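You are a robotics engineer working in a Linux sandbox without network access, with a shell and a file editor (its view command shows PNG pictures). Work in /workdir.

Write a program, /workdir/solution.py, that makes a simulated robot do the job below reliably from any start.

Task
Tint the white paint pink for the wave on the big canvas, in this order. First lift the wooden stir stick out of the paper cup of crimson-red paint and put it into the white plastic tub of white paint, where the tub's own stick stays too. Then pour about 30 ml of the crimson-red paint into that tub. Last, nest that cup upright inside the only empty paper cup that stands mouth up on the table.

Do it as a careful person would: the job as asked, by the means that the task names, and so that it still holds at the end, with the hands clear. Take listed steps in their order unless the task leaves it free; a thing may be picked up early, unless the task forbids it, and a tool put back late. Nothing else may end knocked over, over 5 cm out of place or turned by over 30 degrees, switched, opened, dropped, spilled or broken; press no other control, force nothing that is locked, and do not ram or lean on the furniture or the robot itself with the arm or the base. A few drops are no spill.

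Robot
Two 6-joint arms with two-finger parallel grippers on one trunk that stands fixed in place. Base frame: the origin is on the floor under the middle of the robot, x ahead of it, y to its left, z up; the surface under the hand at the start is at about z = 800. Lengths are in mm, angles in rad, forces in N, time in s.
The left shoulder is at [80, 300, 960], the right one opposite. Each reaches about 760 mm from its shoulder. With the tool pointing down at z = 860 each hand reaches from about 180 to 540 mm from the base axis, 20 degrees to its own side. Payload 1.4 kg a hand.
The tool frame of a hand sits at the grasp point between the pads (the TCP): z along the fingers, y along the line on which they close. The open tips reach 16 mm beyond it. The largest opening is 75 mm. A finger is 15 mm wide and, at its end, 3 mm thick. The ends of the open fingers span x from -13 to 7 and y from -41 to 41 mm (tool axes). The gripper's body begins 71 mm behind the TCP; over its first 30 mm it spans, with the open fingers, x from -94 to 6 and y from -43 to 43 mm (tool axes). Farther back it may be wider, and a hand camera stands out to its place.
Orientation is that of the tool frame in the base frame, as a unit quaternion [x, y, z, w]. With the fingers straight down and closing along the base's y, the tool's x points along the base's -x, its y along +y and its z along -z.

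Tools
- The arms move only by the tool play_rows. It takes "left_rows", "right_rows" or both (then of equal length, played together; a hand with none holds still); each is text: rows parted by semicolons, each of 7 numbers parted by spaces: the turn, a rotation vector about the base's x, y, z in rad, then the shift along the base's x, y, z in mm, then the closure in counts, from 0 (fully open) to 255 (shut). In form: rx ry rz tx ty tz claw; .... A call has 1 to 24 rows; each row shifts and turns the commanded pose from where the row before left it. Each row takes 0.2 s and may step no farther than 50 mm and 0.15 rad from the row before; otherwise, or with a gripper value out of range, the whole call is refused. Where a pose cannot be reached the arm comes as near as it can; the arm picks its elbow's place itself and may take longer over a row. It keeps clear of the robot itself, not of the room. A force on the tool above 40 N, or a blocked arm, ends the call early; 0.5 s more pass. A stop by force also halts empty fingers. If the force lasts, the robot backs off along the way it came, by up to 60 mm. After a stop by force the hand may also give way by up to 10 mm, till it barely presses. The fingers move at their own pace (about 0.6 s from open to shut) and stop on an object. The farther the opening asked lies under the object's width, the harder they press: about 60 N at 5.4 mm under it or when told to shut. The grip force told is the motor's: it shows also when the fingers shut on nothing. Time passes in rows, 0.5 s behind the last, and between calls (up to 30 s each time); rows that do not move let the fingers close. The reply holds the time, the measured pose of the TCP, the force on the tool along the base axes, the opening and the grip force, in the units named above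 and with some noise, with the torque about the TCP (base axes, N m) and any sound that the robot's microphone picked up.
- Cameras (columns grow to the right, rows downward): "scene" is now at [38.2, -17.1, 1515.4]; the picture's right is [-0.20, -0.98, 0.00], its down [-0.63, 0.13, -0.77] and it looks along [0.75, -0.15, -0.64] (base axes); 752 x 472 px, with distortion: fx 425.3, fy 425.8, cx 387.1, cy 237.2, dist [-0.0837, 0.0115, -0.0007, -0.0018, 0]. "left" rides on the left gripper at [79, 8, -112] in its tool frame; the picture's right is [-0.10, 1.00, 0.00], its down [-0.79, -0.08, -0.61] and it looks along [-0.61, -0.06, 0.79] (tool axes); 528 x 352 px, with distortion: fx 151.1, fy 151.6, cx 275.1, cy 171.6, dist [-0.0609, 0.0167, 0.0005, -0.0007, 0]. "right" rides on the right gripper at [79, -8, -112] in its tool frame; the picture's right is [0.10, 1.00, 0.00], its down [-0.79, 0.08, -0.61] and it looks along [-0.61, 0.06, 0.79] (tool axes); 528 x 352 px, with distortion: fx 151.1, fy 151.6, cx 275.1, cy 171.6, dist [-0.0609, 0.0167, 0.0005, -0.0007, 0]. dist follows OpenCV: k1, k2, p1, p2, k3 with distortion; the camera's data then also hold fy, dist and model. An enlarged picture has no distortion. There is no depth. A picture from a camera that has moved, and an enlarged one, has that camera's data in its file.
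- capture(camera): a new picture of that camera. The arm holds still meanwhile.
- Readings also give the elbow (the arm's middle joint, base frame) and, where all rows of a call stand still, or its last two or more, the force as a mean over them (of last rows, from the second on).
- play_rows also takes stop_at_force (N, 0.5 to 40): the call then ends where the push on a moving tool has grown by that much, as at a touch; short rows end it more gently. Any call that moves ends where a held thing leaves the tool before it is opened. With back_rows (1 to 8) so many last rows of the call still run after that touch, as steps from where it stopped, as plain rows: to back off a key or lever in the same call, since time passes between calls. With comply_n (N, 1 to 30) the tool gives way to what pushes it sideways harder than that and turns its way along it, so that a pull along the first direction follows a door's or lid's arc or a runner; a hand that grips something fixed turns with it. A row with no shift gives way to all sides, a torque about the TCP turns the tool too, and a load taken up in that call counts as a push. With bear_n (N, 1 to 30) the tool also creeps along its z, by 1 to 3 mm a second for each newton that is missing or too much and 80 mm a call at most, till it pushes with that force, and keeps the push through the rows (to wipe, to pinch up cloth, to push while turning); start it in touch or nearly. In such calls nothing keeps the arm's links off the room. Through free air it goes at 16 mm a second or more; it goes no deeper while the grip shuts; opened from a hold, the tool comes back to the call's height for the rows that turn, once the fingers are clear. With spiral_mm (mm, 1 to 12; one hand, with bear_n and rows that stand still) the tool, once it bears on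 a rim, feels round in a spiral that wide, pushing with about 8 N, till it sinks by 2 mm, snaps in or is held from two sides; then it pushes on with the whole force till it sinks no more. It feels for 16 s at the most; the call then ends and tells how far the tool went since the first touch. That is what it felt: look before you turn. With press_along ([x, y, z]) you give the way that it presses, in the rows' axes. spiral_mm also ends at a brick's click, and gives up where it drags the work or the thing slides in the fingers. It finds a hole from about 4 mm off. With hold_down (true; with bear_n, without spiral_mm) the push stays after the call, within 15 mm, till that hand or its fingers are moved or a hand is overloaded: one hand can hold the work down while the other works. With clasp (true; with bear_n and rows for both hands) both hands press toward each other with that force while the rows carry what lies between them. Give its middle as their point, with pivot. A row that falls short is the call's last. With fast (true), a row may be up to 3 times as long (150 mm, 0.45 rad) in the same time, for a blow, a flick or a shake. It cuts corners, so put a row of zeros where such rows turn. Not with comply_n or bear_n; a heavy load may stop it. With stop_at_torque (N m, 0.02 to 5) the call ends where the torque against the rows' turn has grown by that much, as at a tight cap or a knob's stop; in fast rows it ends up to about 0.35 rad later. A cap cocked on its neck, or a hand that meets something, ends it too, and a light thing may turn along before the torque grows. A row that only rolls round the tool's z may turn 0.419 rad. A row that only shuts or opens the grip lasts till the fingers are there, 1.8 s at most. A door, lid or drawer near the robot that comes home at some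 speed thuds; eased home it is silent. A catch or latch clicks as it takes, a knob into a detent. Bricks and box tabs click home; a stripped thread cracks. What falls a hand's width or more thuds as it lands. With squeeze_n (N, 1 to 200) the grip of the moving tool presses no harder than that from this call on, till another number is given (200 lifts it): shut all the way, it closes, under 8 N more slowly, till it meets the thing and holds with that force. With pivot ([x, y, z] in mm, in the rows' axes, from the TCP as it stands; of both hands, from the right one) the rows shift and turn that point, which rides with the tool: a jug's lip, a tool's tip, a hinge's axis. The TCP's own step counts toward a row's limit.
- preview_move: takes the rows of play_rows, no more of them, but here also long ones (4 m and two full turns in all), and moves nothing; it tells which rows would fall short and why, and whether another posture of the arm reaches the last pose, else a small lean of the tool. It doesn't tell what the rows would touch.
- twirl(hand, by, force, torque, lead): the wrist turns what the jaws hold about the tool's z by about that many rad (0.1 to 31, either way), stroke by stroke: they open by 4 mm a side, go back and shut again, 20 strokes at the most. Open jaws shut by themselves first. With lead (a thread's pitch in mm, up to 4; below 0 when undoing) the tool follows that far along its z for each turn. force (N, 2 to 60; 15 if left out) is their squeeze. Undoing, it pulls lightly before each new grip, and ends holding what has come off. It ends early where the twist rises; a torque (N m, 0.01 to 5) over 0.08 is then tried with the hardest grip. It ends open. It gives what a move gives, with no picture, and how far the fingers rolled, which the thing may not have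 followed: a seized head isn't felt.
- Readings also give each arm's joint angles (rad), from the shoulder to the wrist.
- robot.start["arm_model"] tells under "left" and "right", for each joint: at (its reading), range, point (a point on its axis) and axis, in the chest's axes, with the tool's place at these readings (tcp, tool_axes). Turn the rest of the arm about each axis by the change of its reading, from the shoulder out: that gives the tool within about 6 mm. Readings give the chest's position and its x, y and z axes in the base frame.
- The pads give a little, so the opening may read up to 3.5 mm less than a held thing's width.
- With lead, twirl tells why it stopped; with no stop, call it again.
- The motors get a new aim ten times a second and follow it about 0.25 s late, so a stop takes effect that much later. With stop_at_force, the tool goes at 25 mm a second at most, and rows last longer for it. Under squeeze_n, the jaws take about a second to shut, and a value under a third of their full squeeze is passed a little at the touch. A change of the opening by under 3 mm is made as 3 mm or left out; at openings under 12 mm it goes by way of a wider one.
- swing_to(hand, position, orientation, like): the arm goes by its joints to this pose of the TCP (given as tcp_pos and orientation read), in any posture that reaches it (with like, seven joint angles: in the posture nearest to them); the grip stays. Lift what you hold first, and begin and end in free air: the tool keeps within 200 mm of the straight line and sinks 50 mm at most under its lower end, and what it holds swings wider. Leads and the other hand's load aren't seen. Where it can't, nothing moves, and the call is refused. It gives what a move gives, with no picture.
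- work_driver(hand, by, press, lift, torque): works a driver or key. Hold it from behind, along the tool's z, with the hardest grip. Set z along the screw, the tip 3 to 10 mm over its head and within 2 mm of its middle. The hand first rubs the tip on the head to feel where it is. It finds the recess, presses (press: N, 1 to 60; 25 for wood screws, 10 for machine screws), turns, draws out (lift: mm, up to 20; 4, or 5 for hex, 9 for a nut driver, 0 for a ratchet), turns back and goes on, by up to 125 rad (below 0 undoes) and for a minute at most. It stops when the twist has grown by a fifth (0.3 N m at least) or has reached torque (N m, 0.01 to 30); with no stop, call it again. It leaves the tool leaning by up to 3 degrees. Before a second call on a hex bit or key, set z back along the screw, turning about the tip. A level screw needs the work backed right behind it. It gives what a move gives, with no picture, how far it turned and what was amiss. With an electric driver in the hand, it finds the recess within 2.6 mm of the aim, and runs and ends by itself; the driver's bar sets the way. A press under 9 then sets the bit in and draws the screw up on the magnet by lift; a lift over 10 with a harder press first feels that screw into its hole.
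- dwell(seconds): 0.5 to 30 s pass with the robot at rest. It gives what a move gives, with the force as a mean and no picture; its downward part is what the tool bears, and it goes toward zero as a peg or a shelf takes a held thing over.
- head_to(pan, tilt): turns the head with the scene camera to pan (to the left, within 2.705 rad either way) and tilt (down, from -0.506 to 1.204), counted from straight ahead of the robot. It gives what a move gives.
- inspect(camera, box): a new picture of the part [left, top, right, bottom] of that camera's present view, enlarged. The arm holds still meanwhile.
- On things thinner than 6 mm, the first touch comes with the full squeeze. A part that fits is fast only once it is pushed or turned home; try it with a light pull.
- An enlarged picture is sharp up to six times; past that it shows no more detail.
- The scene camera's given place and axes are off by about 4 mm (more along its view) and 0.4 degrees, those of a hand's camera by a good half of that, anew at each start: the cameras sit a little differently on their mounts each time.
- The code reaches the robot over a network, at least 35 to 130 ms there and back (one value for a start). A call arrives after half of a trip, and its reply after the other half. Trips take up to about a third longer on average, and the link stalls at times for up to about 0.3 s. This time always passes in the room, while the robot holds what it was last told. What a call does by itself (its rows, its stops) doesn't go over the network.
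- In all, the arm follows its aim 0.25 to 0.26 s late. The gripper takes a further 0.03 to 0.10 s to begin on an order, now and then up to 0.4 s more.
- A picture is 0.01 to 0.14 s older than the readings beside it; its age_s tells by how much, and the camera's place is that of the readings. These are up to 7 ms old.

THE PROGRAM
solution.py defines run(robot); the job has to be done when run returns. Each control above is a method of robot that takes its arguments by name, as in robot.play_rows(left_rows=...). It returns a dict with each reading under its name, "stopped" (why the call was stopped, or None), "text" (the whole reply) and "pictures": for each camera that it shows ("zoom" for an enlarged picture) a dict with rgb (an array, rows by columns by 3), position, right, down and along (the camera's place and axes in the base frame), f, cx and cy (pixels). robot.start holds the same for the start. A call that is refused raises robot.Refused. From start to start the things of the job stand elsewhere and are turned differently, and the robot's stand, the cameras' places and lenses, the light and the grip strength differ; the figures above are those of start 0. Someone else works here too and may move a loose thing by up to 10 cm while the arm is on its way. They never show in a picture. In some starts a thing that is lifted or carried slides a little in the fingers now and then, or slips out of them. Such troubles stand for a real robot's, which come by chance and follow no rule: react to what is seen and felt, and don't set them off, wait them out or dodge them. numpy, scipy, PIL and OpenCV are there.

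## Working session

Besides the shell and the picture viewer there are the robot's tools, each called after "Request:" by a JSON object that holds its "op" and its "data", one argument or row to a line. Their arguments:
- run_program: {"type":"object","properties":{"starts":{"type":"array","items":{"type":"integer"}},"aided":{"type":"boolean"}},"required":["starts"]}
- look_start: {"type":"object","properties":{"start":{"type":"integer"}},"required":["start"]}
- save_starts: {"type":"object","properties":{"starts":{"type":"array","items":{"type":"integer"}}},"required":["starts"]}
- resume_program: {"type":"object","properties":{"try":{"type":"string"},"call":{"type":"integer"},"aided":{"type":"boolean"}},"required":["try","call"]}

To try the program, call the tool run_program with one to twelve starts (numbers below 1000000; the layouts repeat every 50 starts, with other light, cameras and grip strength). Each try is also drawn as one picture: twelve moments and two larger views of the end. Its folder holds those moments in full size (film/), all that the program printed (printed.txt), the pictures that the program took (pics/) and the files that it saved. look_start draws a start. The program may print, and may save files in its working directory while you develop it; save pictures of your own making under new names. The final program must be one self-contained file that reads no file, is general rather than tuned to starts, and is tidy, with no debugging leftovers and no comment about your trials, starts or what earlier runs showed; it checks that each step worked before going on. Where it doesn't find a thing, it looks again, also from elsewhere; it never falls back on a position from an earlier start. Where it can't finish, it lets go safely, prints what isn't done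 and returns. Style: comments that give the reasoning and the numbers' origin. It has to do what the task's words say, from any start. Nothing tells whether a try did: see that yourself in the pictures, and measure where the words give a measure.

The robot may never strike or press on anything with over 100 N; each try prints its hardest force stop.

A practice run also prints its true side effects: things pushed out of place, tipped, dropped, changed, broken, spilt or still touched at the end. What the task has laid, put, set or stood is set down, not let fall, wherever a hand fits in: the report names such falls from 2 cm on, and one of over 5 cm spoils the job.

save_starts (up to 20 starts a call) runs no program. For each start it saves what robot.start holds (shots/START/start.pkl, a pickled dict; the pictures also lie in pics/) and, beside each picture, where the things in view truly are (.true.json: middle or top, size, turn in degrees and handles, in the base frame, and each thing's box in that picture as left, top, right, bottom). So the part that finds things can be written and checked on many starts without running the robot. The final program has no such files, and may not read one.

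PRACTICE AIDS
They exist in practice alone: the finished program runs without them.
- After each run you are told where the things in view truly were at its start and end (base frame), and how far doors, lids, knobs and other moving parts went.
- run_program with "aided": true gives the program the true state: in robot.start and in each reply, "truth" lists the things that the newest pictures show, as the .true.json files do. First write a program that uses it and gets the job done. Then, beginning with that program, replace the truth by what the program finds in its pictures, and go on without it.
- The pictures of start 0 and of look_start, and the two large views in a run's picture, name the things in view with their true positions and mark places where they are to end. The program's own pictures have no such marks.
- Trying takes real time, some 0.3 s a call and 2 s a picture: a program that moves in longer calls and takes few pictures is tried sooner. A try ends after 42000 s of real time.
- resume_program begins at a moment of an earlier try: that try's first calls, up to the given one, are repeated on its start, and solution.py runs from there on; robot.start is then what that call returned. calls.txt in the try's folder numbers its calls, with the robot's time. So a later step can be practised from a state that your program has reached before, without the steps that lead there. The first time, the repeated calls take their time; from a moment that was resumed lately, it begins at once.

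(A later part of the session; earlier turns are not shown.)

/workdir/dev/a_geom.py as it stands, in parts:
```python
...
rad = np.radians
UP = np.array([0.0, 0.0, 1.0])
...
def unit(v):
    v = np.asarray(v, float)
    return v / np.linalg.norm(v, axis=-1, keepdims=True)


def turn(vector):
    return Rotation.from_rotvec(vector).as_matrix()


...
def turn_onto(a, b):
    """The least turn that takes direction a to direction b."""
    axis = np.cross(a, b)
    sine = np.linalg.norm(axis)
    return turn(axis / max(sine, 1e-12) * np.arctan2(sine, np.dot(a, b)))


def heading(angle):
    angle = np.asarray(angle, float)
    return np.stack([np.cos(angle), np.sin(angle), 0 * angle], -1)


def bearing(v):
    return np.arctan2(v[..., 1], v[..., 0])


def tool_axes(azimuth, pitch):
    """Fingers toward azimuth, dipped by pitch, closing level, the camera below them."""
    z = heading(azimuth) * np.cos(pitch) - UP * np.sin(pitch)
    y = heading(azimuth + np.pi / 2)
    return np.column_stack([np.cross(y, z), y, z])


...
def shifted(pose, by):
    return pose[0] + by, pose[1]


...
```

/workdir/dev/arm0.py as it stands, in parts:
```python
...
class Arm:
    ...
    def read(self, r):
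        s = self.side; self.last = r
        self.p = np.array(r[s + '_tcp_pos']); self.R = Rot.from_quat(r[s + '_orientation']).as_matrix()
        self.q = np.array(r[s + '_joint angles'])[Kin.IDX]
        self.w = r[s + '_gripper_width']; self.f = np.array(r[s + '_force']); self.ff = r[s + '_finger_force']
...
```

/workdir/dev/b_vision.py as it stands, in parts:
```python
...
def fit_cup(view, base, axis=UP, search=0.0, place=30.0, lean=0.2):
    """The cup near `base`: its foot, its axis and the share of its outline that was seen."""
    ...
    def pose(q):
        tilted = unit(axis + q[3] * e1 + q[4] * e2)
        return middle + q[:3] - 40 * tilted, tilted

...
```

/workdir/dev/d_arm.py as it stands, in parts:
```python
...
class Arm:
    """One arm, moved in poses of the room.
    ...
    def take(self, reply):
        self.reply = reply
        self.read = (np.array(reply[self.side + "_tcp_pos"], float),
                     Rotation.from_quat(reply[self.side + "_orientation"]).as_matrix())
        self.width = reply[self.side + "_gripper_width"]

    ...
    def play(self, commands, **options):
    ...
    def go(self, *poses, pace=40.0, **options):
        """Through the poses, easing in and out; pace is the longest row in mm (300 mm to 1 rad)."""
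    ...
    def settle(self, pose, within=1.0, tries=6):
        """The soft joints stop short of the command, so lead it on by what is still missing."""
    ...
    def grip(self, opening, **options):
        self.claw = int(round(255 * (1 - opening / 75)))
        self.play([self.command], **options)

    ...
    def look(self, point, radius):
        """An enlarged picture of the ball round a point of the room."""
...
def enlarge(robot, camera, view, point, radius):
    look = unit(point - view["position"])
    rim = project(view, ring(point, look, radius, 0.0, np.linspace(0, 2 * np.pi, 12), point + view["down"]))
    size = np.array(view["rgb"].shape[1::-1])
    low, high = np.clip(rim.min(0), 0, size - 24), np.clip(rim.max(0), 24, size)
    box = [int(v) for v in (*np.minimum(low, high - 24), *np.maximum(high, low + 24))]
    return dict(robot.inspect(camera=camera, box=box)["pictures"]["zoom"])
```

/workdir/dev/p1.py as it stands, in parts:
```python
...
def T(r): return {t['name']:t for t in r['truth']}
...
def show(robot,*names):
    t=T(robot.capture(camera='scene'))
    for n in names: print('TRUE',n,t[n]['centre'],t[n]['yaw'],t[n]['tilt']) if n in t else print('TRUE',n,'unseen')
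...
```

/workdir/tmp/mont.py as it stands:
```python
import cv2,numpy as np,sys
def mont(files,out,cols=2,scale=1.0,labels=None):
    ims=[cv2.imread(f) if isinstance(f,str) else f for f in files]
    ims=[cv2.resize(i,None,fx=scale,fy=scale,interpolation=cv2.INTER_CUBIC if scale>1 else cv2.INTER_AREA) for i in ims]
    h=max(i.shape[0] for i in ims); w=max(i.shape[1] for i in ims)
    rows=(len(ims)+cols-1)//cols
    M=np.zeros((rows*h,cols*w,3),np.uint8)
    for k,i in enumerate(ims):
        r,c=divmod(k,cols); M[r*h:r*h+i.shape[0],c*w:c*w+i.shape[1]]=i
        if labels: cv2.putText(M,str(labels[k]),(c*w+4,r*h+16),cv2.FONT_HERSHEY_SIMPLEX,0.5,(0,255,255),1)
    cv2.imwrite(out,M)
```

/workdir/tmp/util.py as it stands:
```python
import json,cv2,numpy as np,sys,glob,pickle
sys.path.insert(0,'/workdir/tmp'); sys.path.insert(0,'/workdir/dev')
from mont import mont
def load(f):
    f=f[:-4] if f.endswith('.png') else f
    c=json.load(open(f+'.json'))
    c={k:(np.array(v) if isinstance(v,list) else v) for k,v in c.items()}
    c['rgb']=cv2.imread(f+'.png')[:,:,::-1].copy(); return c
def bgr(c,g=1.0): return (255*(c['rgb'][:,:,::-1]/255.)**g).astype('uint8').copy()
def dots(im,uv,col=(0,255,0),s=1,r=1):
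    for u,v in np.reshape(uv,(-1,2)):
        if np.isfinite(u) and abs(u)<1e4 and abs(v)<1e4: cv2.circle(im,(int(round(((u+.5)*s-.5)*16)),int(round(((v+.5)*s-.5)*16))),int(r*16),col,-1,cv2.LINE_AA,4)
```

```bash
cd /workdir; head -52 runs/005_start6/printed.txt | cut -c1-150; ls runs/005_start6/pics/*.png | xargs -n1 basename | tr '\n' ' '
```

```text
  left t4.1 n11 read [ 380.9  398.3 1038.7] lag [ 0.9 -1.7 -1.3] [-0.5  0.6  0. ] w 74.9 0.0 F [5.3, 1.6, 3.1] 
  right t6.8 n11 read [ 379.9 -400.5 1037.2] lag [-0.1 -0.5 -2.8] [-0.   0.8 -0.2] w 74.9 0.1 F [-1.1, 1.7, -0.9] 
  left t11.2 n18 read [561.4 -19.  944.8] lag [-1.   3.9  4.5] [0.  0.2 0.3] w 74.9 0.0 F [-4.2, 1.7, 1.9] 
  left t12.1 n2 read [561.6 -22.3 938. ] lag [-1.8  4.4  2.1] [0.1 0.7 0.4] w 74.9 0.1 F [-3.7, 3.6, 1.5] 
  left t13.1 n2 read [563.  -23.2 940.1] lag [-1.1  4.1  1.9] [0.2 0.4 0.2] w 74.9 0.1 F [-3.5, 2.5, 0.2] 
LOOK stick pre seen-true [ 6.8 -2.9 12.9] axis [-4.2 -2.5] hits [0.94 1.   0.95 0.95]
   offset [ 2.7  8.4 -9.2] twist [-2.5  4.2  0. ]
  left t14.1 n2 read [561.  -34.5 948. ] lag [0.2 0.9 0.4] [-0.3  0.8 -0. ] w 74.9 0.0 F [0.8, -0.7, -0.1] 
  left t15.1 n2 read [559.8 -31.7 943.3] lag [ 0.3  0.5 -5.9] [-0.   1.2 -0.2] w 74.9 0.0 F [0.6, -0.8, -1.2] 
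  left t16.1 n2 read [559.  -32.1 947.8] lag [-0.3 -0.2 -7.6] [0.3 1.1 0.1] w 74.9 0.1 F [5.4, -2.2, -0.3] 
  left t17.0 n2 read [559.3 -32.5 950. ] lag [-0.7 -1.4 -7.2] [ 0.5  0.9 -0.1] w 74.9 0.1 F [1.6, -0.4, -1.6] 
  left t18.0 n2 read [559.9 -30.8 950.8] lag [-0.5 -0.9 -5.9] [ 0.6  0.5 -0.2] w 74.9 0.0 F [3.5, -3.1, -1.0] 
  left t18.9 n2 read [559.5 -30.9 950.1] lag [-0.6 -0.5 -5.4] [ 0.8  0.5 -0.1] w 74.9 0.0 F [2.4, -1.3, -1.8] 
LOOK stick pre2 seen-true [1.7 2.7 0.8] axis [ 0.  -0.1] hits [0.94 1.   0.95 0.95]
   offset [  0.9   6.1 -10.1] twist [-2.6  4.2 -0. ]
  left t20.0 n1 read [559.6 -30.7 950.2] lag [-0.5 -0.3 -5.3] [ 0.8  0.5 -0.1] w 45.0 0.0 F [3.2, -2.2, -0.4] 
  left t21.6 n5 read [594.3 -52.3 931.3] lag [-1.1 -2.2  5.9] [-0.4 -0.5 -0. ] w 45.0 0.1 F [-6.4, 3.2, -0.3] 
  left t22.5 n2 read [594.3 -50.7 927.5] lag [-2.1 -2.7  7.9] [-0.5 -0.7 -0. ] w 45.0 0.0 F [-5.1, 2.9, 0.5] 
  left t23.5 n2 read [595.8 -48.7 924.3] lag [-1.7 -1.3  6.8] [-0.5 -0.5  0.1] w 45.0 0.0 F [-5.8, 3.0, -0.2] 
  left t24.4 n2 read [595.6 -49.3 924.7] lag [-1.4 -0.4  6. ] [-0.4 -0.3 -0.1] w 45.0 0.1 F [-5.1, 3.9, 0.3] 
  left t25.4 n2 read [595.8 -50.1 925.6] lag [-1.  -0.4  6.2] [-0.2 -0.2 -0.3] w 45.0 0.0 F [-0.5, 0.9, 0.6] 
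LOOK stick at seen-true [1.4 1.7 0.5] axis [-0.5  0.3] hits [0.94 1.   1.   1.  ]
   offset [  0.5   3.8 -10. ] twist [-2.3  4.7  0. ]
  left t26.5 n2 read [595.9 -49.  924. ] lag [-0.9 -1.5  4.8] [ 0.1  0.1 -0.3] w 45.0 0.0 F [1.4, -1.2, 0.9] 
  left t27.4 n2 read [594.5 -47.6 919.8] lag [-2.2 -1.2 -0.7] [ 0.2  0.3 -0.2] w 45.0 0.0 F [2.8, -2.7, 0.3] 
  left t28.4 n2 read [595.1 -46.5 920. ] lag [-2.9  0.2 -6.1] [ 0.4  0.6 -0.1] w 45.0 0.0 F [-2.8, 0.7, -1.1] 
  left t29.4 n2 read [597.3 -47.9 925.6] lag [-1.4  0.2 -5.9] [0.5 0.6 0. ] w 45.0 0.0 F [-1.7, 2.0, -2.4] 
  left t30.4 n2 read [597.2 -48.  925.9] lag [-0.   0.2 -5.4] [0.6 0.6 0.2] w 45.0 0.0 F [4.6, -3.3, -1.0] 
  left t31.3 n2 read [596.4 -48.4 924.5] lag [ 0.6 -0.3 -6.2] [ 0.5  0.7 -0.1] w 45.0 0.1 F [4.2, -2.7, -1.3] 
  left t34.9 n1 read [596.2 -48.5 924.6] lag [ 0.4 -0.4 -6.1] [ 0.5  0.7 -0.1] w 14.8 7.9 F [2.4, -2.6, -0.4] 
TRUE magenta stir stick [624.0, -63.0, 867.0] 151.0 54
  left t37.9 n12 read [ 595.9  -49.  1052.6] lag [ 0.1 -1.1 -7.8] [ 0.2  0.4 -0.3] w 14.8 6.8 F [-4.1, 2.8, -4.8] 
TRUE magenta stir stick [624.0, -63.0, 994.0] 151.0 55
TRUE magenta paint cup [643.0, -73.0, 839.0] 90.0 0
  left t40.9 n11 read [ 412.3 -133.3 1077.4] lag [0.5 0.9 1.9] [-0.2  0.1 -0.3] w 14.8 7.2 F [-4.3, 9.0, -5.7] 
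  left t41.9 n2 read [ 411.6 -134.5 1078.8] lag [0.3 0.7 5.2] [-0.5  0.  -0.4] w 14.8 7.5 F [-3.3, 6.7, -3.8] 
  left t43.0 n2 read [ 412.1 -134.7 1065.2] lag [ 0.6  0.2 -5.1] [ 0.5  0.6 -0.3] w 14.8 7.2 F [-5.2, 9.4, -7.3] 
  left t44.0 n2 read [ 411.4 -134.5 1078.3] lag [ 0.2 -0.  -2.2] [ 0.2  0.5 -0.3] w 14.8 6.9 F [5.1, -6.0, 3.9] 
  left t44.9 n2 read [ 411.5 -135.4 1072.7] lag [-0.1 -1.2 -5. ] [ 0.5  0.6 -0.3] w 14.8 7.5 F [2.0, -0.5, 0.3] 
  left t45.9 n2 read [ 412.  -134.6 1072.2] lag [ 0.2 -1.5 -8.3] [ 0.9  0.7 -0.2] w 14.8 7.6 F [-1.0, 3.4, -3.2] 
  left t46.9 n2 read [ 411.7 -133.6 1084.1] lag [ 0.1 -0.9  0.3] [ 0.2  0.3 -0.1] w 14.8 7.6 F [-0.4, 1.5, -1.2] 
TRUE magenta stir stick [432.0, -134.0, 1023.0] 167.0 69
  left t49.3 n9 read [ 412.  -134.   985.4] lag [ 0.2  0.2 -0.1] [0.5 0.5 0. ] w 14.8 7.2 F [0.4, -1.4, 0.7] 
TRUE magenta stir stick [431.0, -133.0, 924.0] 169.0 70
want centre [ 429.42 -136.64  874.33]
  left t51.2 n6 read [ 413.2 -137.8  950.6] lag [ 1.4 -3.6 10.1] [-1.1 -0.5 -0.1] w 14.8 7.6 F [0.6, -1.1, 2.5] 
  left t52.2 n2 read [ 410.4 -134.8  937.9] lag [ 0.  -4.1  7.5] [-1.5 -0.5 -0.2] w 14.8 7.5 F [2.0, -3.6, 1.5] 
  left t53.1 n2 read [ 412.  -133.2  937.7] lag [ 0.2 -3.1  4.7] [-1.6 -0.5 -0.1] w 14.8 7.5 F [-2.5, 4.3, -1.9] 
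  left t54.1 n2 read [ 410.8 -132.3  940.1] lag [-0.8 -1.1  4.4] [-1.1 -0.1 -0.2] w 14.8 7.2 F [-2.8, 5.4, -1.6] 
  left t55.0 n2 read [ 411.7 -134.4  940.1] lag [-0.9 -1.3  4. ] [-0.5  0.3 -0.3] w 14.8 7.4 F [-3.0, 5.5, -1.4] 
  left t56.0 n2 read [ 412.1 -135.2  938.4] lag [-0.5 -2.2  1.9] [-0.2  0.3 -0.3] w 14.8 7.0 F [2.0, -3.5, 1.4] 
  left t57.0 n2 read [ 411.9 -133.8  936. ] lag [-0.4 -1.8 -2.6] [ 0.4  0.3 -0.4] w 14.8 7.4 F [1.2, -2.4, 1.2] 
000_left.png 000_right.png 000_scene.png 005_scene.png 006_zoom.png 011_zoom.png 019_zoom.png 027_zoom.png 035_zoom.png 038_scene.png 039_zoom.png 041_scene.png 042_left.png 051_scene.png 053_zoom.png 054_left.png 055_scene.png 064_zoom.png 065_scene.png 066_zoom.png 068_scene.png 070_scene.png 071_zoom.png 072_zoom.png 078_zoom.png 082_zoom.png 088_zoom.png 089_scene.png 090_zoom.png 092_scene.png 093_zoom.png 095_scene.png 097_scene.png 098_zoom.png 
```

```bash
cd /workdir; cat > tmp/v.py <<'E'
from util import *
import re
run=glob.glob('runs/%03d_*'%int(sys.argv[1]))[0]; cols=int(sys.argv[2]); sc=float(sys.argv[3]); ims=[]
for n in sys.argv[4:]:
    if '/' in n: r,n=n.split('/'); run=glob.glob('runs/%03d_*'%int(r))[0]
    f=glob.glob(f'{run}/pics/{int(n):03d}_*.png')[0]; im=cv2.imread(f)
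    if im.shape[1]==528: im=im[::-1,::-1].copy()
    ims.append(cv2.resize(im,(528,int(528*im.shape[0]/im.shape[1])),interpolation=cv2.INTER_AREA) if sc<=1 else im)
mont(ims,'tmp/m.png',cols,sc if sc<=1 else sc-1 if sc>=2 else 1,sys.argv[4:])
E
python3 tmp/v.py 5 3 0.95 11 35 39 53 64 71 78 88 93 90 98 72
```

```text
(no output)
```

View /workdir/tmp/m.png

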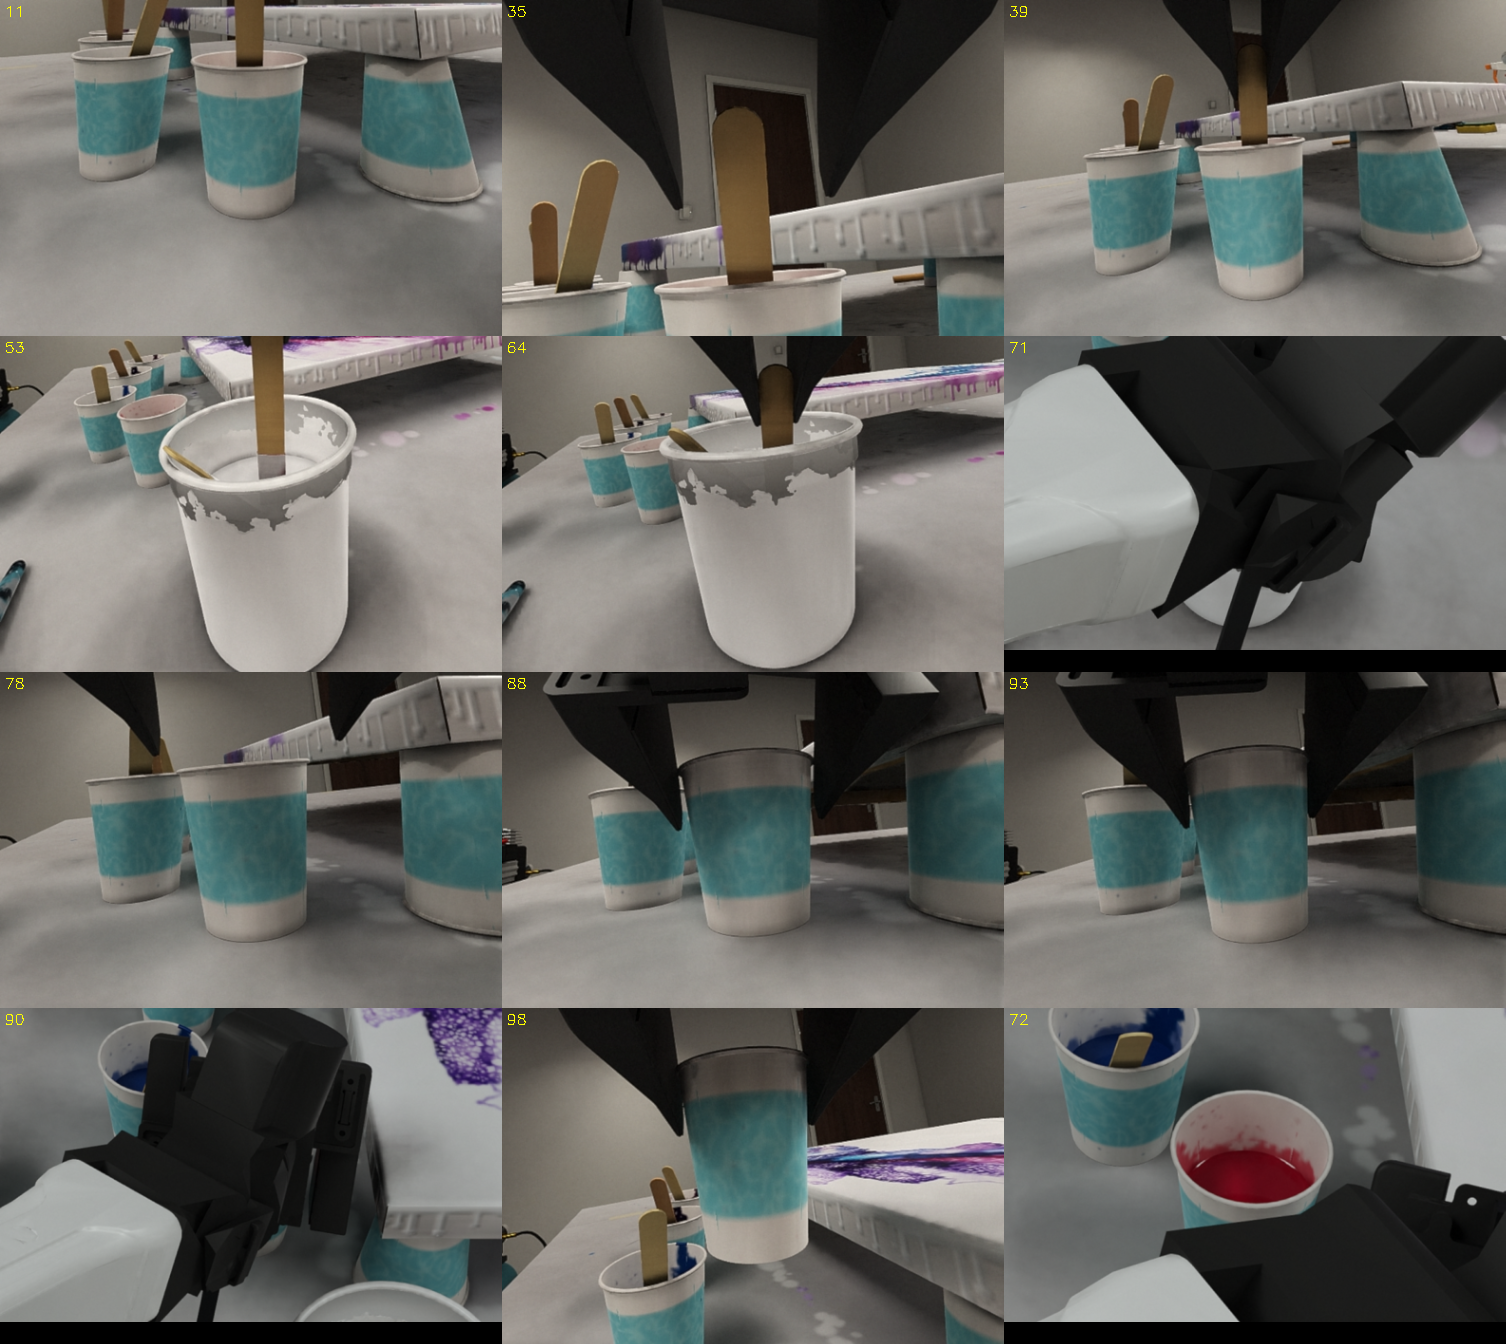

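```bash
cd /workdir; tail -14 runs/005_start6/calls.txt | tr '\n' ';'; sed -n '1,/^def run/p' dev/p1.py | head -n -1 > dev/dbg.py; cat > dev/p2.py <<'E'
import pickle,os
def revive(robot,start):
    now=robot.start
    st=pickle.load(open(f'/workdir/shots/{start}/start.pkl','rb'))
    class Fake: pass
    f=Fake(); f.start=st
    arms=[Arm(f,'left'),Arm(f,'right')]
    for a in arms:
        a.robot=robot; a.take(robot.dwell(seconds=0.5)); a.command=a.read
    return arms
def run(robot):
    print(os.getcwd(), list(robot.start)[:5])
    A,R=revive(robot,6)
    A.offset=np.array([-3.4,3.9,-8.9]); A.twist=turn(rad([-3.1,1.7,-0.1]))
    A.command=(A.read[0]-[-0.9,-1.8,6.7],A.read[1])
    red=np.array([648,-77,800.]); tub=np.array([460,-135,800.])
    for n in (1,2,3,4):
        A.grip(0,squeeze_n=n); A.take(robot.dwell(seconds=1.5)); print(n,A.width,A.reply['left_finger_force'])
    def held():
        v=A.look(A.pose[0]+A.pose[1]@inhand[0]+40*A.pose[1]@inhand[1],70)
        b,a,h=fit_cup(v,A.pose[0]+A.pose[1]@inhand[0],A.pose[1]@inhand[1],search=10)
        inhand[:]=[A.pose[1].T@(b-A.pose[0]),A.pose[1].T@a]
        print('INHAND',inhand[0],np.degrees(np.arctan2(-inhand[1][2],-inhand[1][0])),np.degrees(inhand[1][1]),h,'world',b+39*a,np.degrees(np.arccos(a[2])))
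    inhand=[A.pose[1].T@(red-A.pose[0]),A.pose[1].T@UP]; held()
    h=heading(rad(-15)); G=A.pose
    A.go(shifted(G,30*UP-5*h),pace=8); show(robot,'magenta paint cup'); held()
    A.go(shifted(G,160*UP-50*h),pace=15); show(robot,'magenta paint cup'); held()
    psi=rad(-62); to=heading(psi-rad(80))
    def pose_for(lip,tilt):
        ax=np.cross(UP,to); Rt=turn(ax*tilt)
        up0=tool_axes(psi,rad(28)); R0=turn_onto(up0@inhand[1],UP)@up0
        Rr=Rt@R0; a=Rt@UP; base=lip-Rt@(35*to+78*UP)
        return base-Rr@inhand[0],Rr
    lip=tub-10*to+150*UP
    P=pose_for(lip+60*UP,0); A.go(P,pace=20); A.settle(P,3,2)
    sc=robot.capture(camera='scene')['pictures']['scene']; enlarge(robot,'scene',sc,lip+40*UP-35*to,75); held()
    last=0
    for tilt in (30,45,50,55,60,65,70):
        P=pose_for(lip+UP*max(0,60-2*tilt)+15*UP,rad(tilt)); A.go(P,pace=10)
        print('TILT',tilt); enlarge(robot,'scene',sc,lip-15*to-10*UP,90); 
        A.take(robot.dwell(seconds=3)); show(robot,'magenta paint cup'); held(); enlarge(robot,'scene',sc,lip-15*to-10*UP,90)
    A.go(pose_for(lip+15*UP,rad(30)),pose_for(lip+60*UP,0),pace=15)
    enlarge(robot,'scene',sc,lip+40*UP-35*to,75); held();show(robot,'magenta paint cup')
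    enlarge(robot,'scene',sc,tub+80*UP,75)
E
cat dev/a_geom.py dev/b_vision.py dev/c_space.py dev/d_arm.py dev/dbg.py dev/p2.py > solution.py
```

```text
75 72.6 s play_rows;76 73.5 s play_rows;77 74.5 s play_rows;78 74.5 s inspect;79 74.7 s capture;80 74.7 s inspect;81 76.1 s play_rows;82 76.2 s capture;83 76.2 s inspect;84 77.9 s play_rows;85 77.9 s capture;86 80.7 s play_rows;87 80.8 s capture;88 80.8 s inspect;
```

Request:
{"op": "resume_program", "data": {
  "try": "runs/005_start6",
  "call": 80,
  "aided": true
}}

```text
start 6: the program ran to its end; ended at 151 s after 71 calls; force stops 0; side effects: magenta cup is still touched; picture: runs/006_start6/film.png
truly, at the start (base frame, mm): magenta stir stick middle [625.0, -62.0, 867.0], turned 148.0 degrees; white paint tub middle [460.0, -135.0, 854.0], turned 90.0 degrees; magenta paint cup middle [643.0, -73.0, 839.0], turned 90.0 degrees; empty paper cup middle [668.0, 131.0, 839.0], turned 51.0 degrees; white stir stick middle [457.0, -126.0, 861.0], turned 109.0 degrees; upturned paper cup middle [604.0, -178.0, 839.0], turned -50.0 degrees; airbrush middle [472.0, 42.0, 808.0], turned 179.0 degrees; airbrush trigger middle [462.0, 15.0, 811.0], slid to -0.0 (shut 0.0, open 3.0); blue stir stick middle [708.0, -18.0, 867.0], turned -173.0 degrees; large wet canvas middle [800.0, -450.0, 893.0], turned 90.0 degrees; blue paint cup middle [729.0, -16.0, 839.0], turned 90.0 degrees
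truly, at the end (base frame, mm): magenta stir stick middle [449.0, -136.0, 864.0], turned 163.0 degrees; white paint tub middle [460.0, -135.0, 854.0], turned 90.0 degrees; magenta paint cup middle [494.0, -99.0, 972.0], turned 33.0 degrees; empty paper cup middle [668.0, 131.0, 839.0], turned 51.0 degrees; white stir stick middle [448.0, -129.0, 862.0], turned 109.0 degrees; upturned paper cup middle [604.0, -178.0, 839.0], turned -50.0 degrees; airbrush trigger middle [462.0, 15.0, 811.0], slid to -0.0 (shut 0.0, open 3.0); airbrush middle [472.0, 42.0, 808.0], turned 179.0 degrees; blue stir stick middle [707.0, -16.0, 866.0], turned -176.0 degrees; blue paint cup middle [729.0, -16.0, 839.0], turned 90.0 degrees; violet stir stick middle [834.0, -32.0, 867.0], turned 167.0 degrees; violet paint cup middle [855.0, -37.0, 839.0], turned 90.0 degrees; upturned paper cup middle [604.0, -722.0, 839.0], turned -50.0 degrees; large wet canvas middle [800.0, -450.0, 893.0], turned 90.0 degrees
truly, parts that move: airbrush trigger slides from 0 (shut) to 3 (open) mm: -0 at the start, -0 to -0 on the way, -0 at the end
0.7 1.7 0.6] w 63.4 4.0 F [1.3, -0.8, -0.2] 
TILT 30
TRUE magenta paint cup [508.0, -87.0, 941.0] 30.0 28
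INHAND [47.99 -3.67 37.39] 28.134610925504745 -0.36565324413368017 [0.81 0.78 0.   1.  ] world [505.13 -94.16 940.54] 29.336943705459674
  left t112.5 n11 read [496.7 -95.9 973.7] lag [ -1.5   3.7 -16.3] [1.4 2.3 0.5] w 63.4 5.1 F [3.7, -3.3, -0.7] 
TILT 45
TRUE magenta paint cup [510.0, -85.0, 945.0] 25.0 43
INHAND [48.29 -3.83 37.84] 28.40299599781182 -0.3959767110048829 [0.81 0.75 0.   0.9 ] world [506.78 -92.22 944.87] 44.134692665908
  left t117.7 n4 read [495.  -97.2 978.4] lag [ -1.8   3.6 -15.6] [1.8 2.  0.2] w 63.4 4.3 F [2.4, -2.0, -0.9] 
TILT 50
TRUE magenta paint cup [510.0, -86.0, 951.0] 23.0 48
INHAND [47.35  1.11 38.73] 29.532332241515043 0.4217182266936891 [0.83 0.69 0.7  0.15] world [510.09 -91.7  954.97] 48.57151932405455
  left t123.3 n5 read [490.4 -99.7 982.8] lag [-1.8  3.4 -9.8] [1.1 1.6 0.3] w 63.4 4.2 F [2.6, -2.2, -0.2] 
TILT 55
TRUE magenta paint cup [507.0, -88.0, 957.0] 22.0 54
INHAND [48.25 -4.04 38.57] 28.13861863513673 -0.11071082493383737 [0.81 0.78 0.   0.85] world [504.01 -94.21 955.99] 55.26858696475598
  left t128.6 n4 read [ 491.6 -100.1  985.2] lag [ -1.3   2.6 -15.6] [1.6 1.5 0.1] w 63.4 4.1 F [3.0, -2.5, -1.0] 
TILT 60
TRUE magenta paint cup [509.0, -88.0, 960.0] 19.0 58
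INHAND [48.33 -4.08 38.61] 28.09212366784928 -0.3220541881943882 [0.83 0.78 0.   0.9 ] world [506.45 -94.34 959.61] 59.8756749215441
  left t134.0 n4 read [ 490.6 -102.8  995.2] lag [-0.3  1.4 -8.9] [1.  1.1 0.3] w 63.4 4.3 F [-0.1, 1.2, 0.7] 
TILT 65
TRUE magenta paint cup [510.0, -90.0, 972.0] 17.0 63
INHAND [48.05 -4.03 39.08] 28.651121940342605 0.2672122535475333 [0.81 0.78 0.   1.  ] world [507.02 -96.59 971.8 ] 63.96895548476553
  left t139.3 n4 read [ 488.8 -103.3 1005.7] lag [ 0.3  2.8 -0.6] [0.2 0.4 0.4] w 63.0 4.3 F [1.8, -0.4, 0.4] 
TILT 70
TRUE magenta paint cup [510.0, -91.0, 984.0] 14.0 69
INHAND [48.13 -3.85 39.08] 28.76003323554355 -0.13585763846789112 [0.83 0.81 0.   1.  ] world [506.18 -95.9  983.67] 70.20042962287016
  left t147.1 n17 read [495.  -96.6 974.1] lag [-3.1  2.1 -8.9] [1.3 0.7 0.2] w 63.0 3.6 F [-2.2, 1.7, -2.6] 
  left t151.1 n17 read [ 494.8  -97.  1002.2] lag [-2.4  2.5  0.3] [ 0.9 -0.3  0.6] w 63.0 3.7 F [-3.4, 2.9, -0.7] 
INHAND [48.31 -3.8  36.76] 28.010408506020486 -0.3545211753529981 [0.81 0.75 0.05 1.  ] world [ 492.46 -103.06  972.11] 1.6776894810006668
TRUE magenta paint cup [494.0, -99.0, 972.0] 33.0 5
```

```bash
cd /workdir; grep -v '^  left' runs/006_start6/printed.txt | head -16 | cut -c1-170; ls runs/006_start6/pics/*.png | xargs -n1 basename | tr '\n' ' '
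```

```text
/workdir/runs/006_start6 ['stopped', 'text', 'time', 'left_tcp_pos', 'left_orientation']
1 67.7 0.9
2 63.0 4.3
3 63.0 4.5
4 63.0 4.1
INHAND [48.12  2.36 36.8 ] 27.613501666185794 -1.586670551822381 [0.69 0.75 0.9  0.05] world [648.76 -72.9  839.38] 1.7035853064125395
TRUE magenta paint cup [640.0, -69.0, 843.0] 79.0 2
INHAND [46.1   1.9  39.04] 30.210231689169046 -0.887720580087565 [0.72 0.69 0.95 0.  ] world [640.11 -67.92 845.28] 2.202031697087451
TRUE magenta paint cup [601.0, -57.0, 973.0] 79.0 2
INHAND [47.53 -3.15 38.74] 27.940480421010843 -1.1459085344979307 [0.83 0.72 0.2  1.  ] world [599.16 -61.48 972.89] 3.924926337940542
INHAND [47.33 -4.17 37.86] 28.991151008283946 -0.39779651699980234 [0.83 0.67 0.05 1.  ] world [ 494.63 -104.9   971.08] 1.0409054313397224
TILT 30
TRUE magenta paint cup [508.0, -87.0, 941.0] 30.0 28
INHAND [47.99 -3.67 37.39] 28.134610925504745 -0.36565324413368017 [0.81 0.78 0.   1.  ] world [505.13 -94.16 940.54] 29.336943705459674
TILT 45
TRUE magenta paint cup [510.0, -85.0, 945.0] 25.0 43
093_zoom.png 107_zoom.png 109_scene.png 110_zoom.png 112_scene.png 113_zoom.png 118_scene.png 119_zoom.png 120_zoom.png 122_zoom.png 125_scene.png 126_zoom.png 127_zoom.png 129_zoom.png 132_scene.png 133_zoom.png 134_zoom.png 136_zoom.png 138_scene.png 139_zoom.png 140_zoom.png 142_zoom.png 144_scene.png 145_zoom.png 146_zoom.png 148_zoom.png 150_scene.png 151_zoom.png 152_zoom.png 154_zoom.png 156_scene.png 157_zoom.png 158_zoom.png 160_zoom.png 162_scene.png 163_zoom.png 164_zoom.png 168_zoom.png 169_zoom.png 170_scene.png 171_zoom.png 
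```

```bash
cd /workdir; python3 tmp/v.py 6 3 0.95 119 127 134 140 146 152 154 158 160 164 168 171
```

```text
(no output)
```

View /workdir/tmp/m.png

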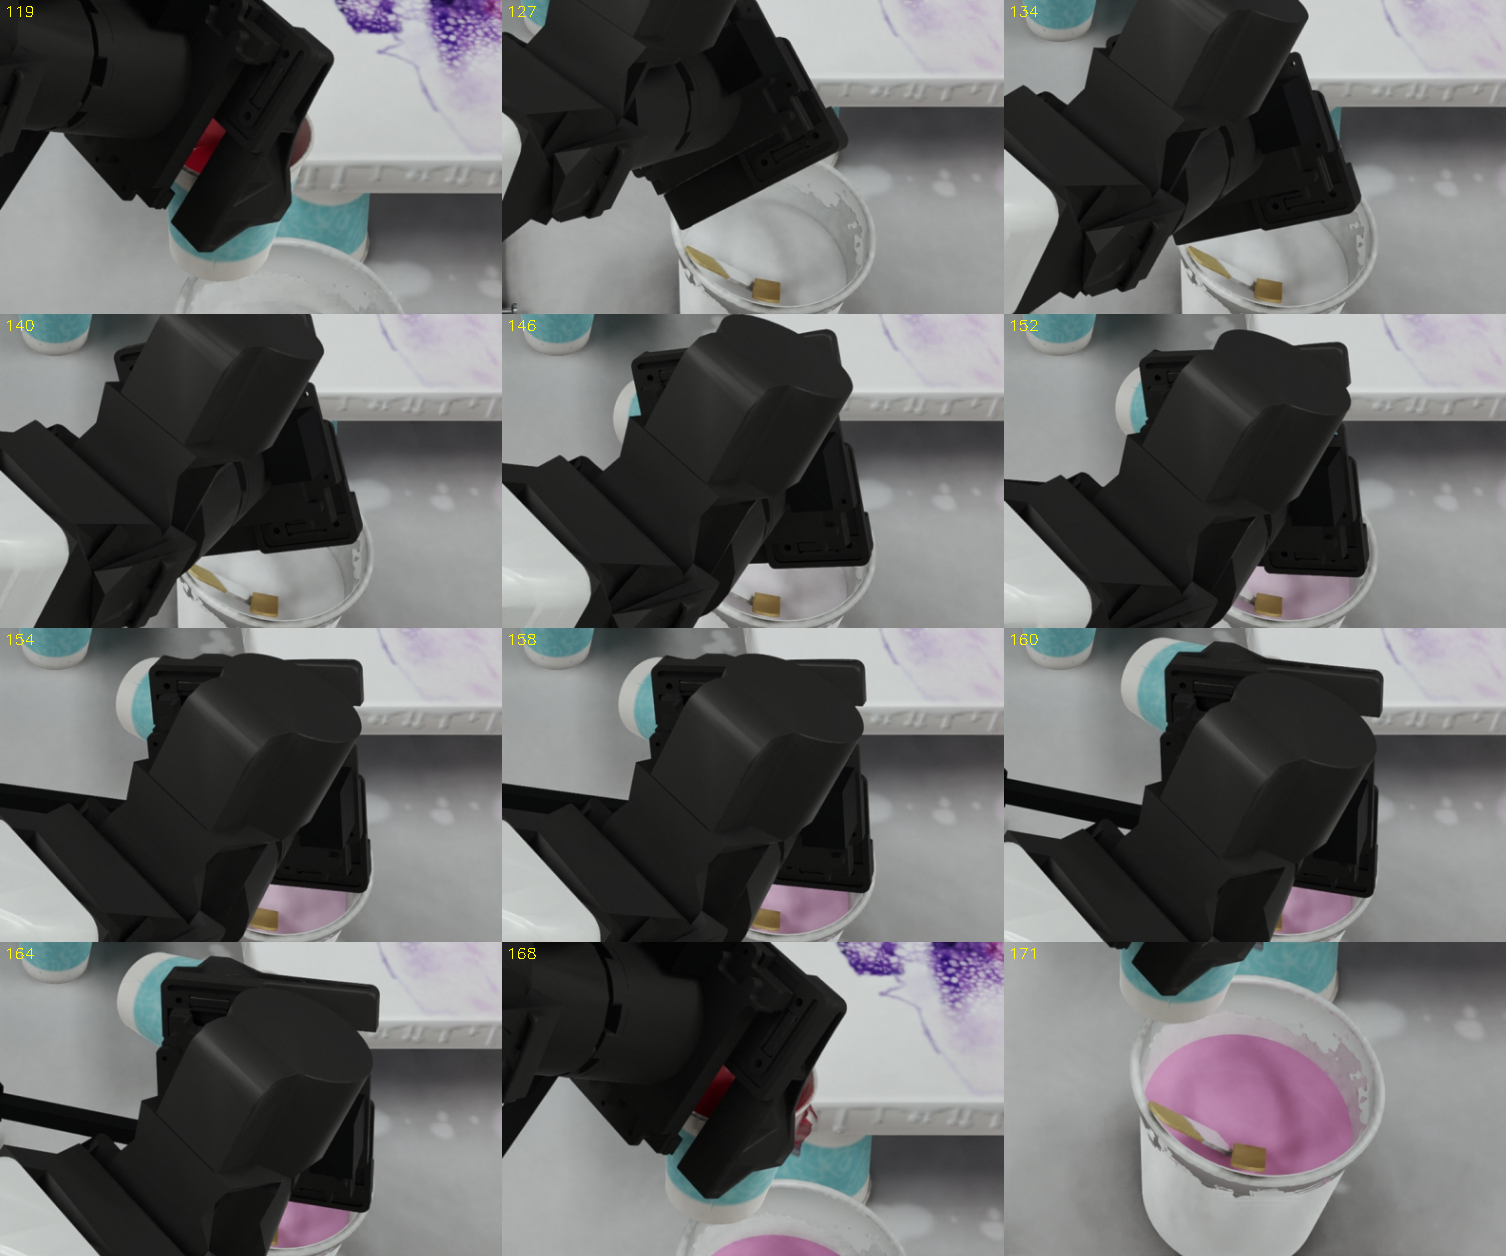

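```bash
cd /workdir; python3 tmp/v.py 6 3 0.95 113 139 145 151 163 169
```

```text
(no output)
```

View /workdir/tmp/m.png

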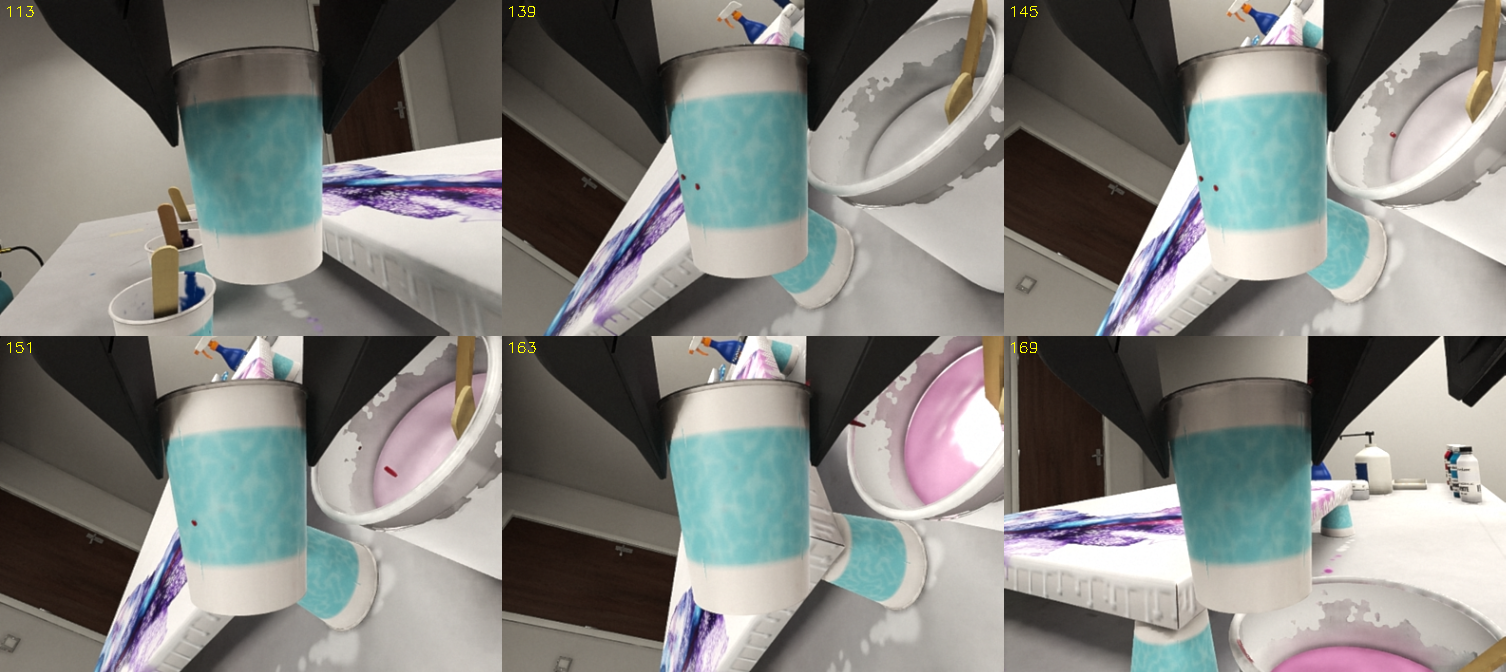

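```bash
cd /workdir; cat > dev/p3.py <<'E'
import pickle
def joints(K,pose):
    p,axes=pose[0][None],pose[1][None]; self=K
    w = p + axes @ self.wrist - self.swivel * [1, 1, 0]
    out = heading(bearing(w)); across = np.cross(UP, out); z = axes[:, :, 2]
    dip = np.arctan2((z * out).sum(1), z[:, 2]) % (2 * np.pi)
    yaw = np.arcsin(np.clip((z * across).sum(1), -1, 1))
    flat = unit(across - z * (z * across).sum(1, keepdims=True))
    roll = np.arctan2((flat * axes[:, :, 0]).sum(1), (flat * axes[:, :, 1]).sum(1))
    r = np.hypot(w[:, 0], w[:, 1]) - self.shoulder[0] - self.link * np.sin(dip)
    h = w[:, 2] - self.shoulder[1] - self.link * np.cos(dip)
    span = np.hypot(r, h); a, b = self.upper, self.fore
    bend = np.arccos(np.clip((span ** 2 - a * a - b * b) / (2 * a * b), -1, 1))
    lean = np.arctan2(r, h) - np.arctan2(b * np.sin(bend), a + b * np.cos(bend)); elbow = bend + self.crook
    return np.stack([bearing(w),lean, elbow, dip - lean - elbow, yaw, roll], 1)[0]
np.set_printoptions(suppress=True,precision=1,linewidth=200,floatmode='fixed',sign=' ')
def run(robot):
    A=Arm(robot,'left'); K=A.kinematics
    G=(np.array([640,-70,1020.]),tool_axes(rad(-15),rad(22)))
    A.go(shifted(A.pose,100*UP),G); q0=joints(K,G); log=[]
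    def rep(tag):
        qc=(joints(K,A.command)-q0)*1000; qm=(joints(K,A.read)-q0)*1000
        log.append((tag,A.command,A.read,A.reply['left_joint angles'],A.reply['time']))
        print(tag,'c',A.command[0]-G[0],'m',A.read[0]-G[0],'qc',' '.join('%4.0f'%v for v in qc),'| lag',' '.join('%4.0f'%v for v in qm-qc))
    rep('arr')
    robot.dwell(seconds=2); A.take(robot.dwell(seconds=.5)); rep('dwl')
    h=heading(rad(-15)); l=heading(rad(75))
    for d in (UP,l):
        for s in [1]*5+[-1]*7+[1]*2:
            A.play([shifted(A.command,3*s*d)]); rep('stp')
    for k in range(3):
        A.go(shifted(G,-30*h+15*UP),pace=10); rep('bck'); A.go(G,pace=(10,10,3)[k]); rep('fwd')
    for k in range(2):
        A.go(shifted(G,-30*h+15*UP),pace=10)
        A.go(G,pace=10)
        A.play([shifted(G,a*np.array([0,1,1.])*(-1)**i) for i,a in enumerate(np.linspace(12,0,8))]); rep('dth')
    pickle.dump(log,open('log.pkl','wb'))
E
cat dev/a_geom.py dev/b_vision.py dev/c_space.py dev/d_arm.py dev/p3.py > solution.py
```

```text
(no output)
```

Request:
{"op": "run_program", "data": {
  "starts": [6]
}}

```text
start 6: the program ran to its end; ended at 51 s after 43 calls; force stops 0; side effects: none; picture: runs/007_start6/film.png
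truly, at the start (base frame, mm): magenta stir stick middle [625.0, -62.0, 867.0], turned 148.0 degrees; white paint tub middle [460.0, -135.0, 854.0], turned 90.0 degrees; magenta paint cup middle [643.0, -73.0, 839.0], turned 90.0 degrees; empty paper cup middle [668.0, 131.0, 839.0], turned 51.0 degrees; white stir stick middle [457.0, -126.0, 861.0], turned 109.0 degrees; upturned paper cup middle [604.0, -178.0, 839.0], turned -50.0 degrees; airbrush middle [472.0, 42.0, 808.0], turned 179.0 degrees; airbrush trigger middle [462.0, 15.0, 811.0], slid to -0.0 (shut 0.0, open 3.0); blue stir stick middle [708.0, -18.0, 867.0], turned -173.0 degrees; large wet canvas middle [800.0, -450.0, 893.0], turned 90.0 degrees; blue paint cup middle [729.0, -16.0, 839.0], turned 90.0 degrees
truly, at the end (base frame, mm): magenta stir stick middle [625.0, -62.0, 867.0], turned 148.0 degrees; white paint tub middle [460.0, -135.0, 854.0], turned 90.0 degrees; magenta paint cup middle [643.0, -73.0, 839.0], turned 90.0 degrees; empty paper cup middle [668.0, 131.0, 839.0], turned 51.0 degrees; blue stir stick middle [708.0, -18.0, 867.0], turned -173.0 degrees; white stir stick middle [457.0, -126.0, 861.0], turned 109.0 degrees; upturned paper cup middle [604.0, -178.0, 839.0], turned -50.0 degrees; blue paint cup middle [729.0, -16.0, 839.0], turned 90.0 degrees; violet stir stick middle [834.0, -32.0, 867.0], turned 167.0 degrees; violet paint cup middle [855.0, -37.0, 839.0], turned 90.0 degrees; airbrush trigger middle [462.0, 15.0, 811.0], slid to -0.0 (shut 0.0, open 3.0); airbrush middle [472.0, 42.0, 808.0], turned 179.0 degrees; purple stir stick middle [939.0, -55.0, 866.0], turned 154.0 degrees; purple paint cup middle [959.0, -64.0, 839.0], turned 90.0 degrees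; upturned paper cup middle [1010.0, -164.0, 839.0], turned -91.0 degrees; large wet canvas middle [800.0, -450.0, 893.0], turned 90.0 degrees
truly, parts that move: airbrush trigger slides from 0 (shut) to 3 (open) mm: -0 at the start, -0 to -0 on the way, -0 at the end
   -4  -11   -4
stp c [ 0.8  2.9  0.0] m [ 1.7  1.4 -8.8] qc    5  -12   23  -12   -5    2 | lag    2   21  -16   10  -10   -5
stp c [ 1.6  5.8  0.0] m [  1.2   4.2 -11.2] qc   10  -23   45  -23   -9    4 | lag   -1   20  -10   12   -5   -4
stp c [ 2.3  8.7  0.0] m [  1.6   6.1 -11.0] qc   15  -34   65  -33  -14    6 | lag   -3   25  -23   21   -4   -6
stp c [  3.1  11.6   0.0] m [  2.8  10.5 -10.7] qc   20  -44   84  -43  -18    8 | lag   -0   18   -8   12   -5   -4
stp c [  3.9  14.5   0.0] m [  3.4  12.9 -11.2] qc   25  -53  102  -52  -23   11 | lag   -2   20  -10   13   -1   -5
stp c [  3.1  11.6   0.0] m [ 3.3 11.9 -6.6] qc   20  -44   84  -43  -18    8 | lag    2    9   -1    6   -5   -4
stp c [ 2.3  8.7  0.0] m [ 2.5 10.5 -6.7] qc   15  -34   65  -33  -14    6 | lag    5   -2   19   -5  -11   -2
stp c [ 1.6  5.8  0.0] m [ 3.3  8.4  5.0] qc   10  -23   45  -23   -9    4 | lag    7  -10    5   -6  -12   -1
stp c [ 0.8  2.9  0.0] m [ 2.9  4.7  6.1] qc    5  -12   23  -12   -5    2 | lag    7   -5   -6   -2  -12    2
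stp c [ 0.0  0.0  0.0] m [ 2.3  1.4  6.6] qc    0    0    0    0    0    0 | lag    7   -1  -15    3  -15    3
stp c [-0.8 -2.9  0.0] m [ 0.8 -2.0  6.4] qc   -5   13  -25   13    5   -2 | lag    5   -3  -11    1  -13    5
stp c [-1.6 -5.8  0.0] m [-0.3 -5.1  7.4] qc  -10   27  -53   27    9   -4 | lag    3    1  -21    7   -5    3
stp c [-0.8 -2.9  0.0] m [-0.6 -3.1 -7.2] qc   -5   13  -25   13    5   -2 | lag    1    8    4    0   -4    3
stp c [ 0.0  0.0  0.0] m [ -1.0  -0.6 -15.5] qc    0    0    0    0    0    0 | lag   -2   16    9    4    2   -1
bck c [-29.0   7.8  15.0] m [-27.5   7.4   4.3] qc  -21 -198  302 -102   19   -9 | lag    2   23  -15   14   -5    3
fwd c [ 0.0  0.0  0.0] m [-1.8 -2.8  5.0] qc    0    0    0    0    0    0 | lag   -5   -7    1   -5    3   -3
bck c [-29.0   7.8  15.0] m [-25.5   8.5   4.7] qc  -21 -198  302 -102   19   -9 | lag    5   27  -23   16   -6    3
fwd c [ 0.0  0.0  0.0] m [-2.9 -0.8  6.2] qc    0    0    0    0    0    0 | lag   -4  -28   38  -22    5   -5
bck c [-29.0   7.8  15.0] m [-26.9   6.9   6.6] qc  -21 -198  302 -102   19   -9 | lag    2   24  -23   16   -4    2
fwd c [ 0.0  0.0  0.0] m [-1.9 -1.9  7.0] qc    0    0    0    0    0    0 | lag   -5  -11    3   -4    5   -5
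dth c [ 0.0  0.0  0.0] m [ 0.3 -2.4 -2.2] qc    0    0    0    0    0    0 | lag   -2   24  -41   23    0   -2
dth c [ 0.0  0.0  0.0] m [ 0.2 -0.8 -4.1] qc    0    0    0    0    0    0 | lag   -0    9   -5    3   -2   -2
```

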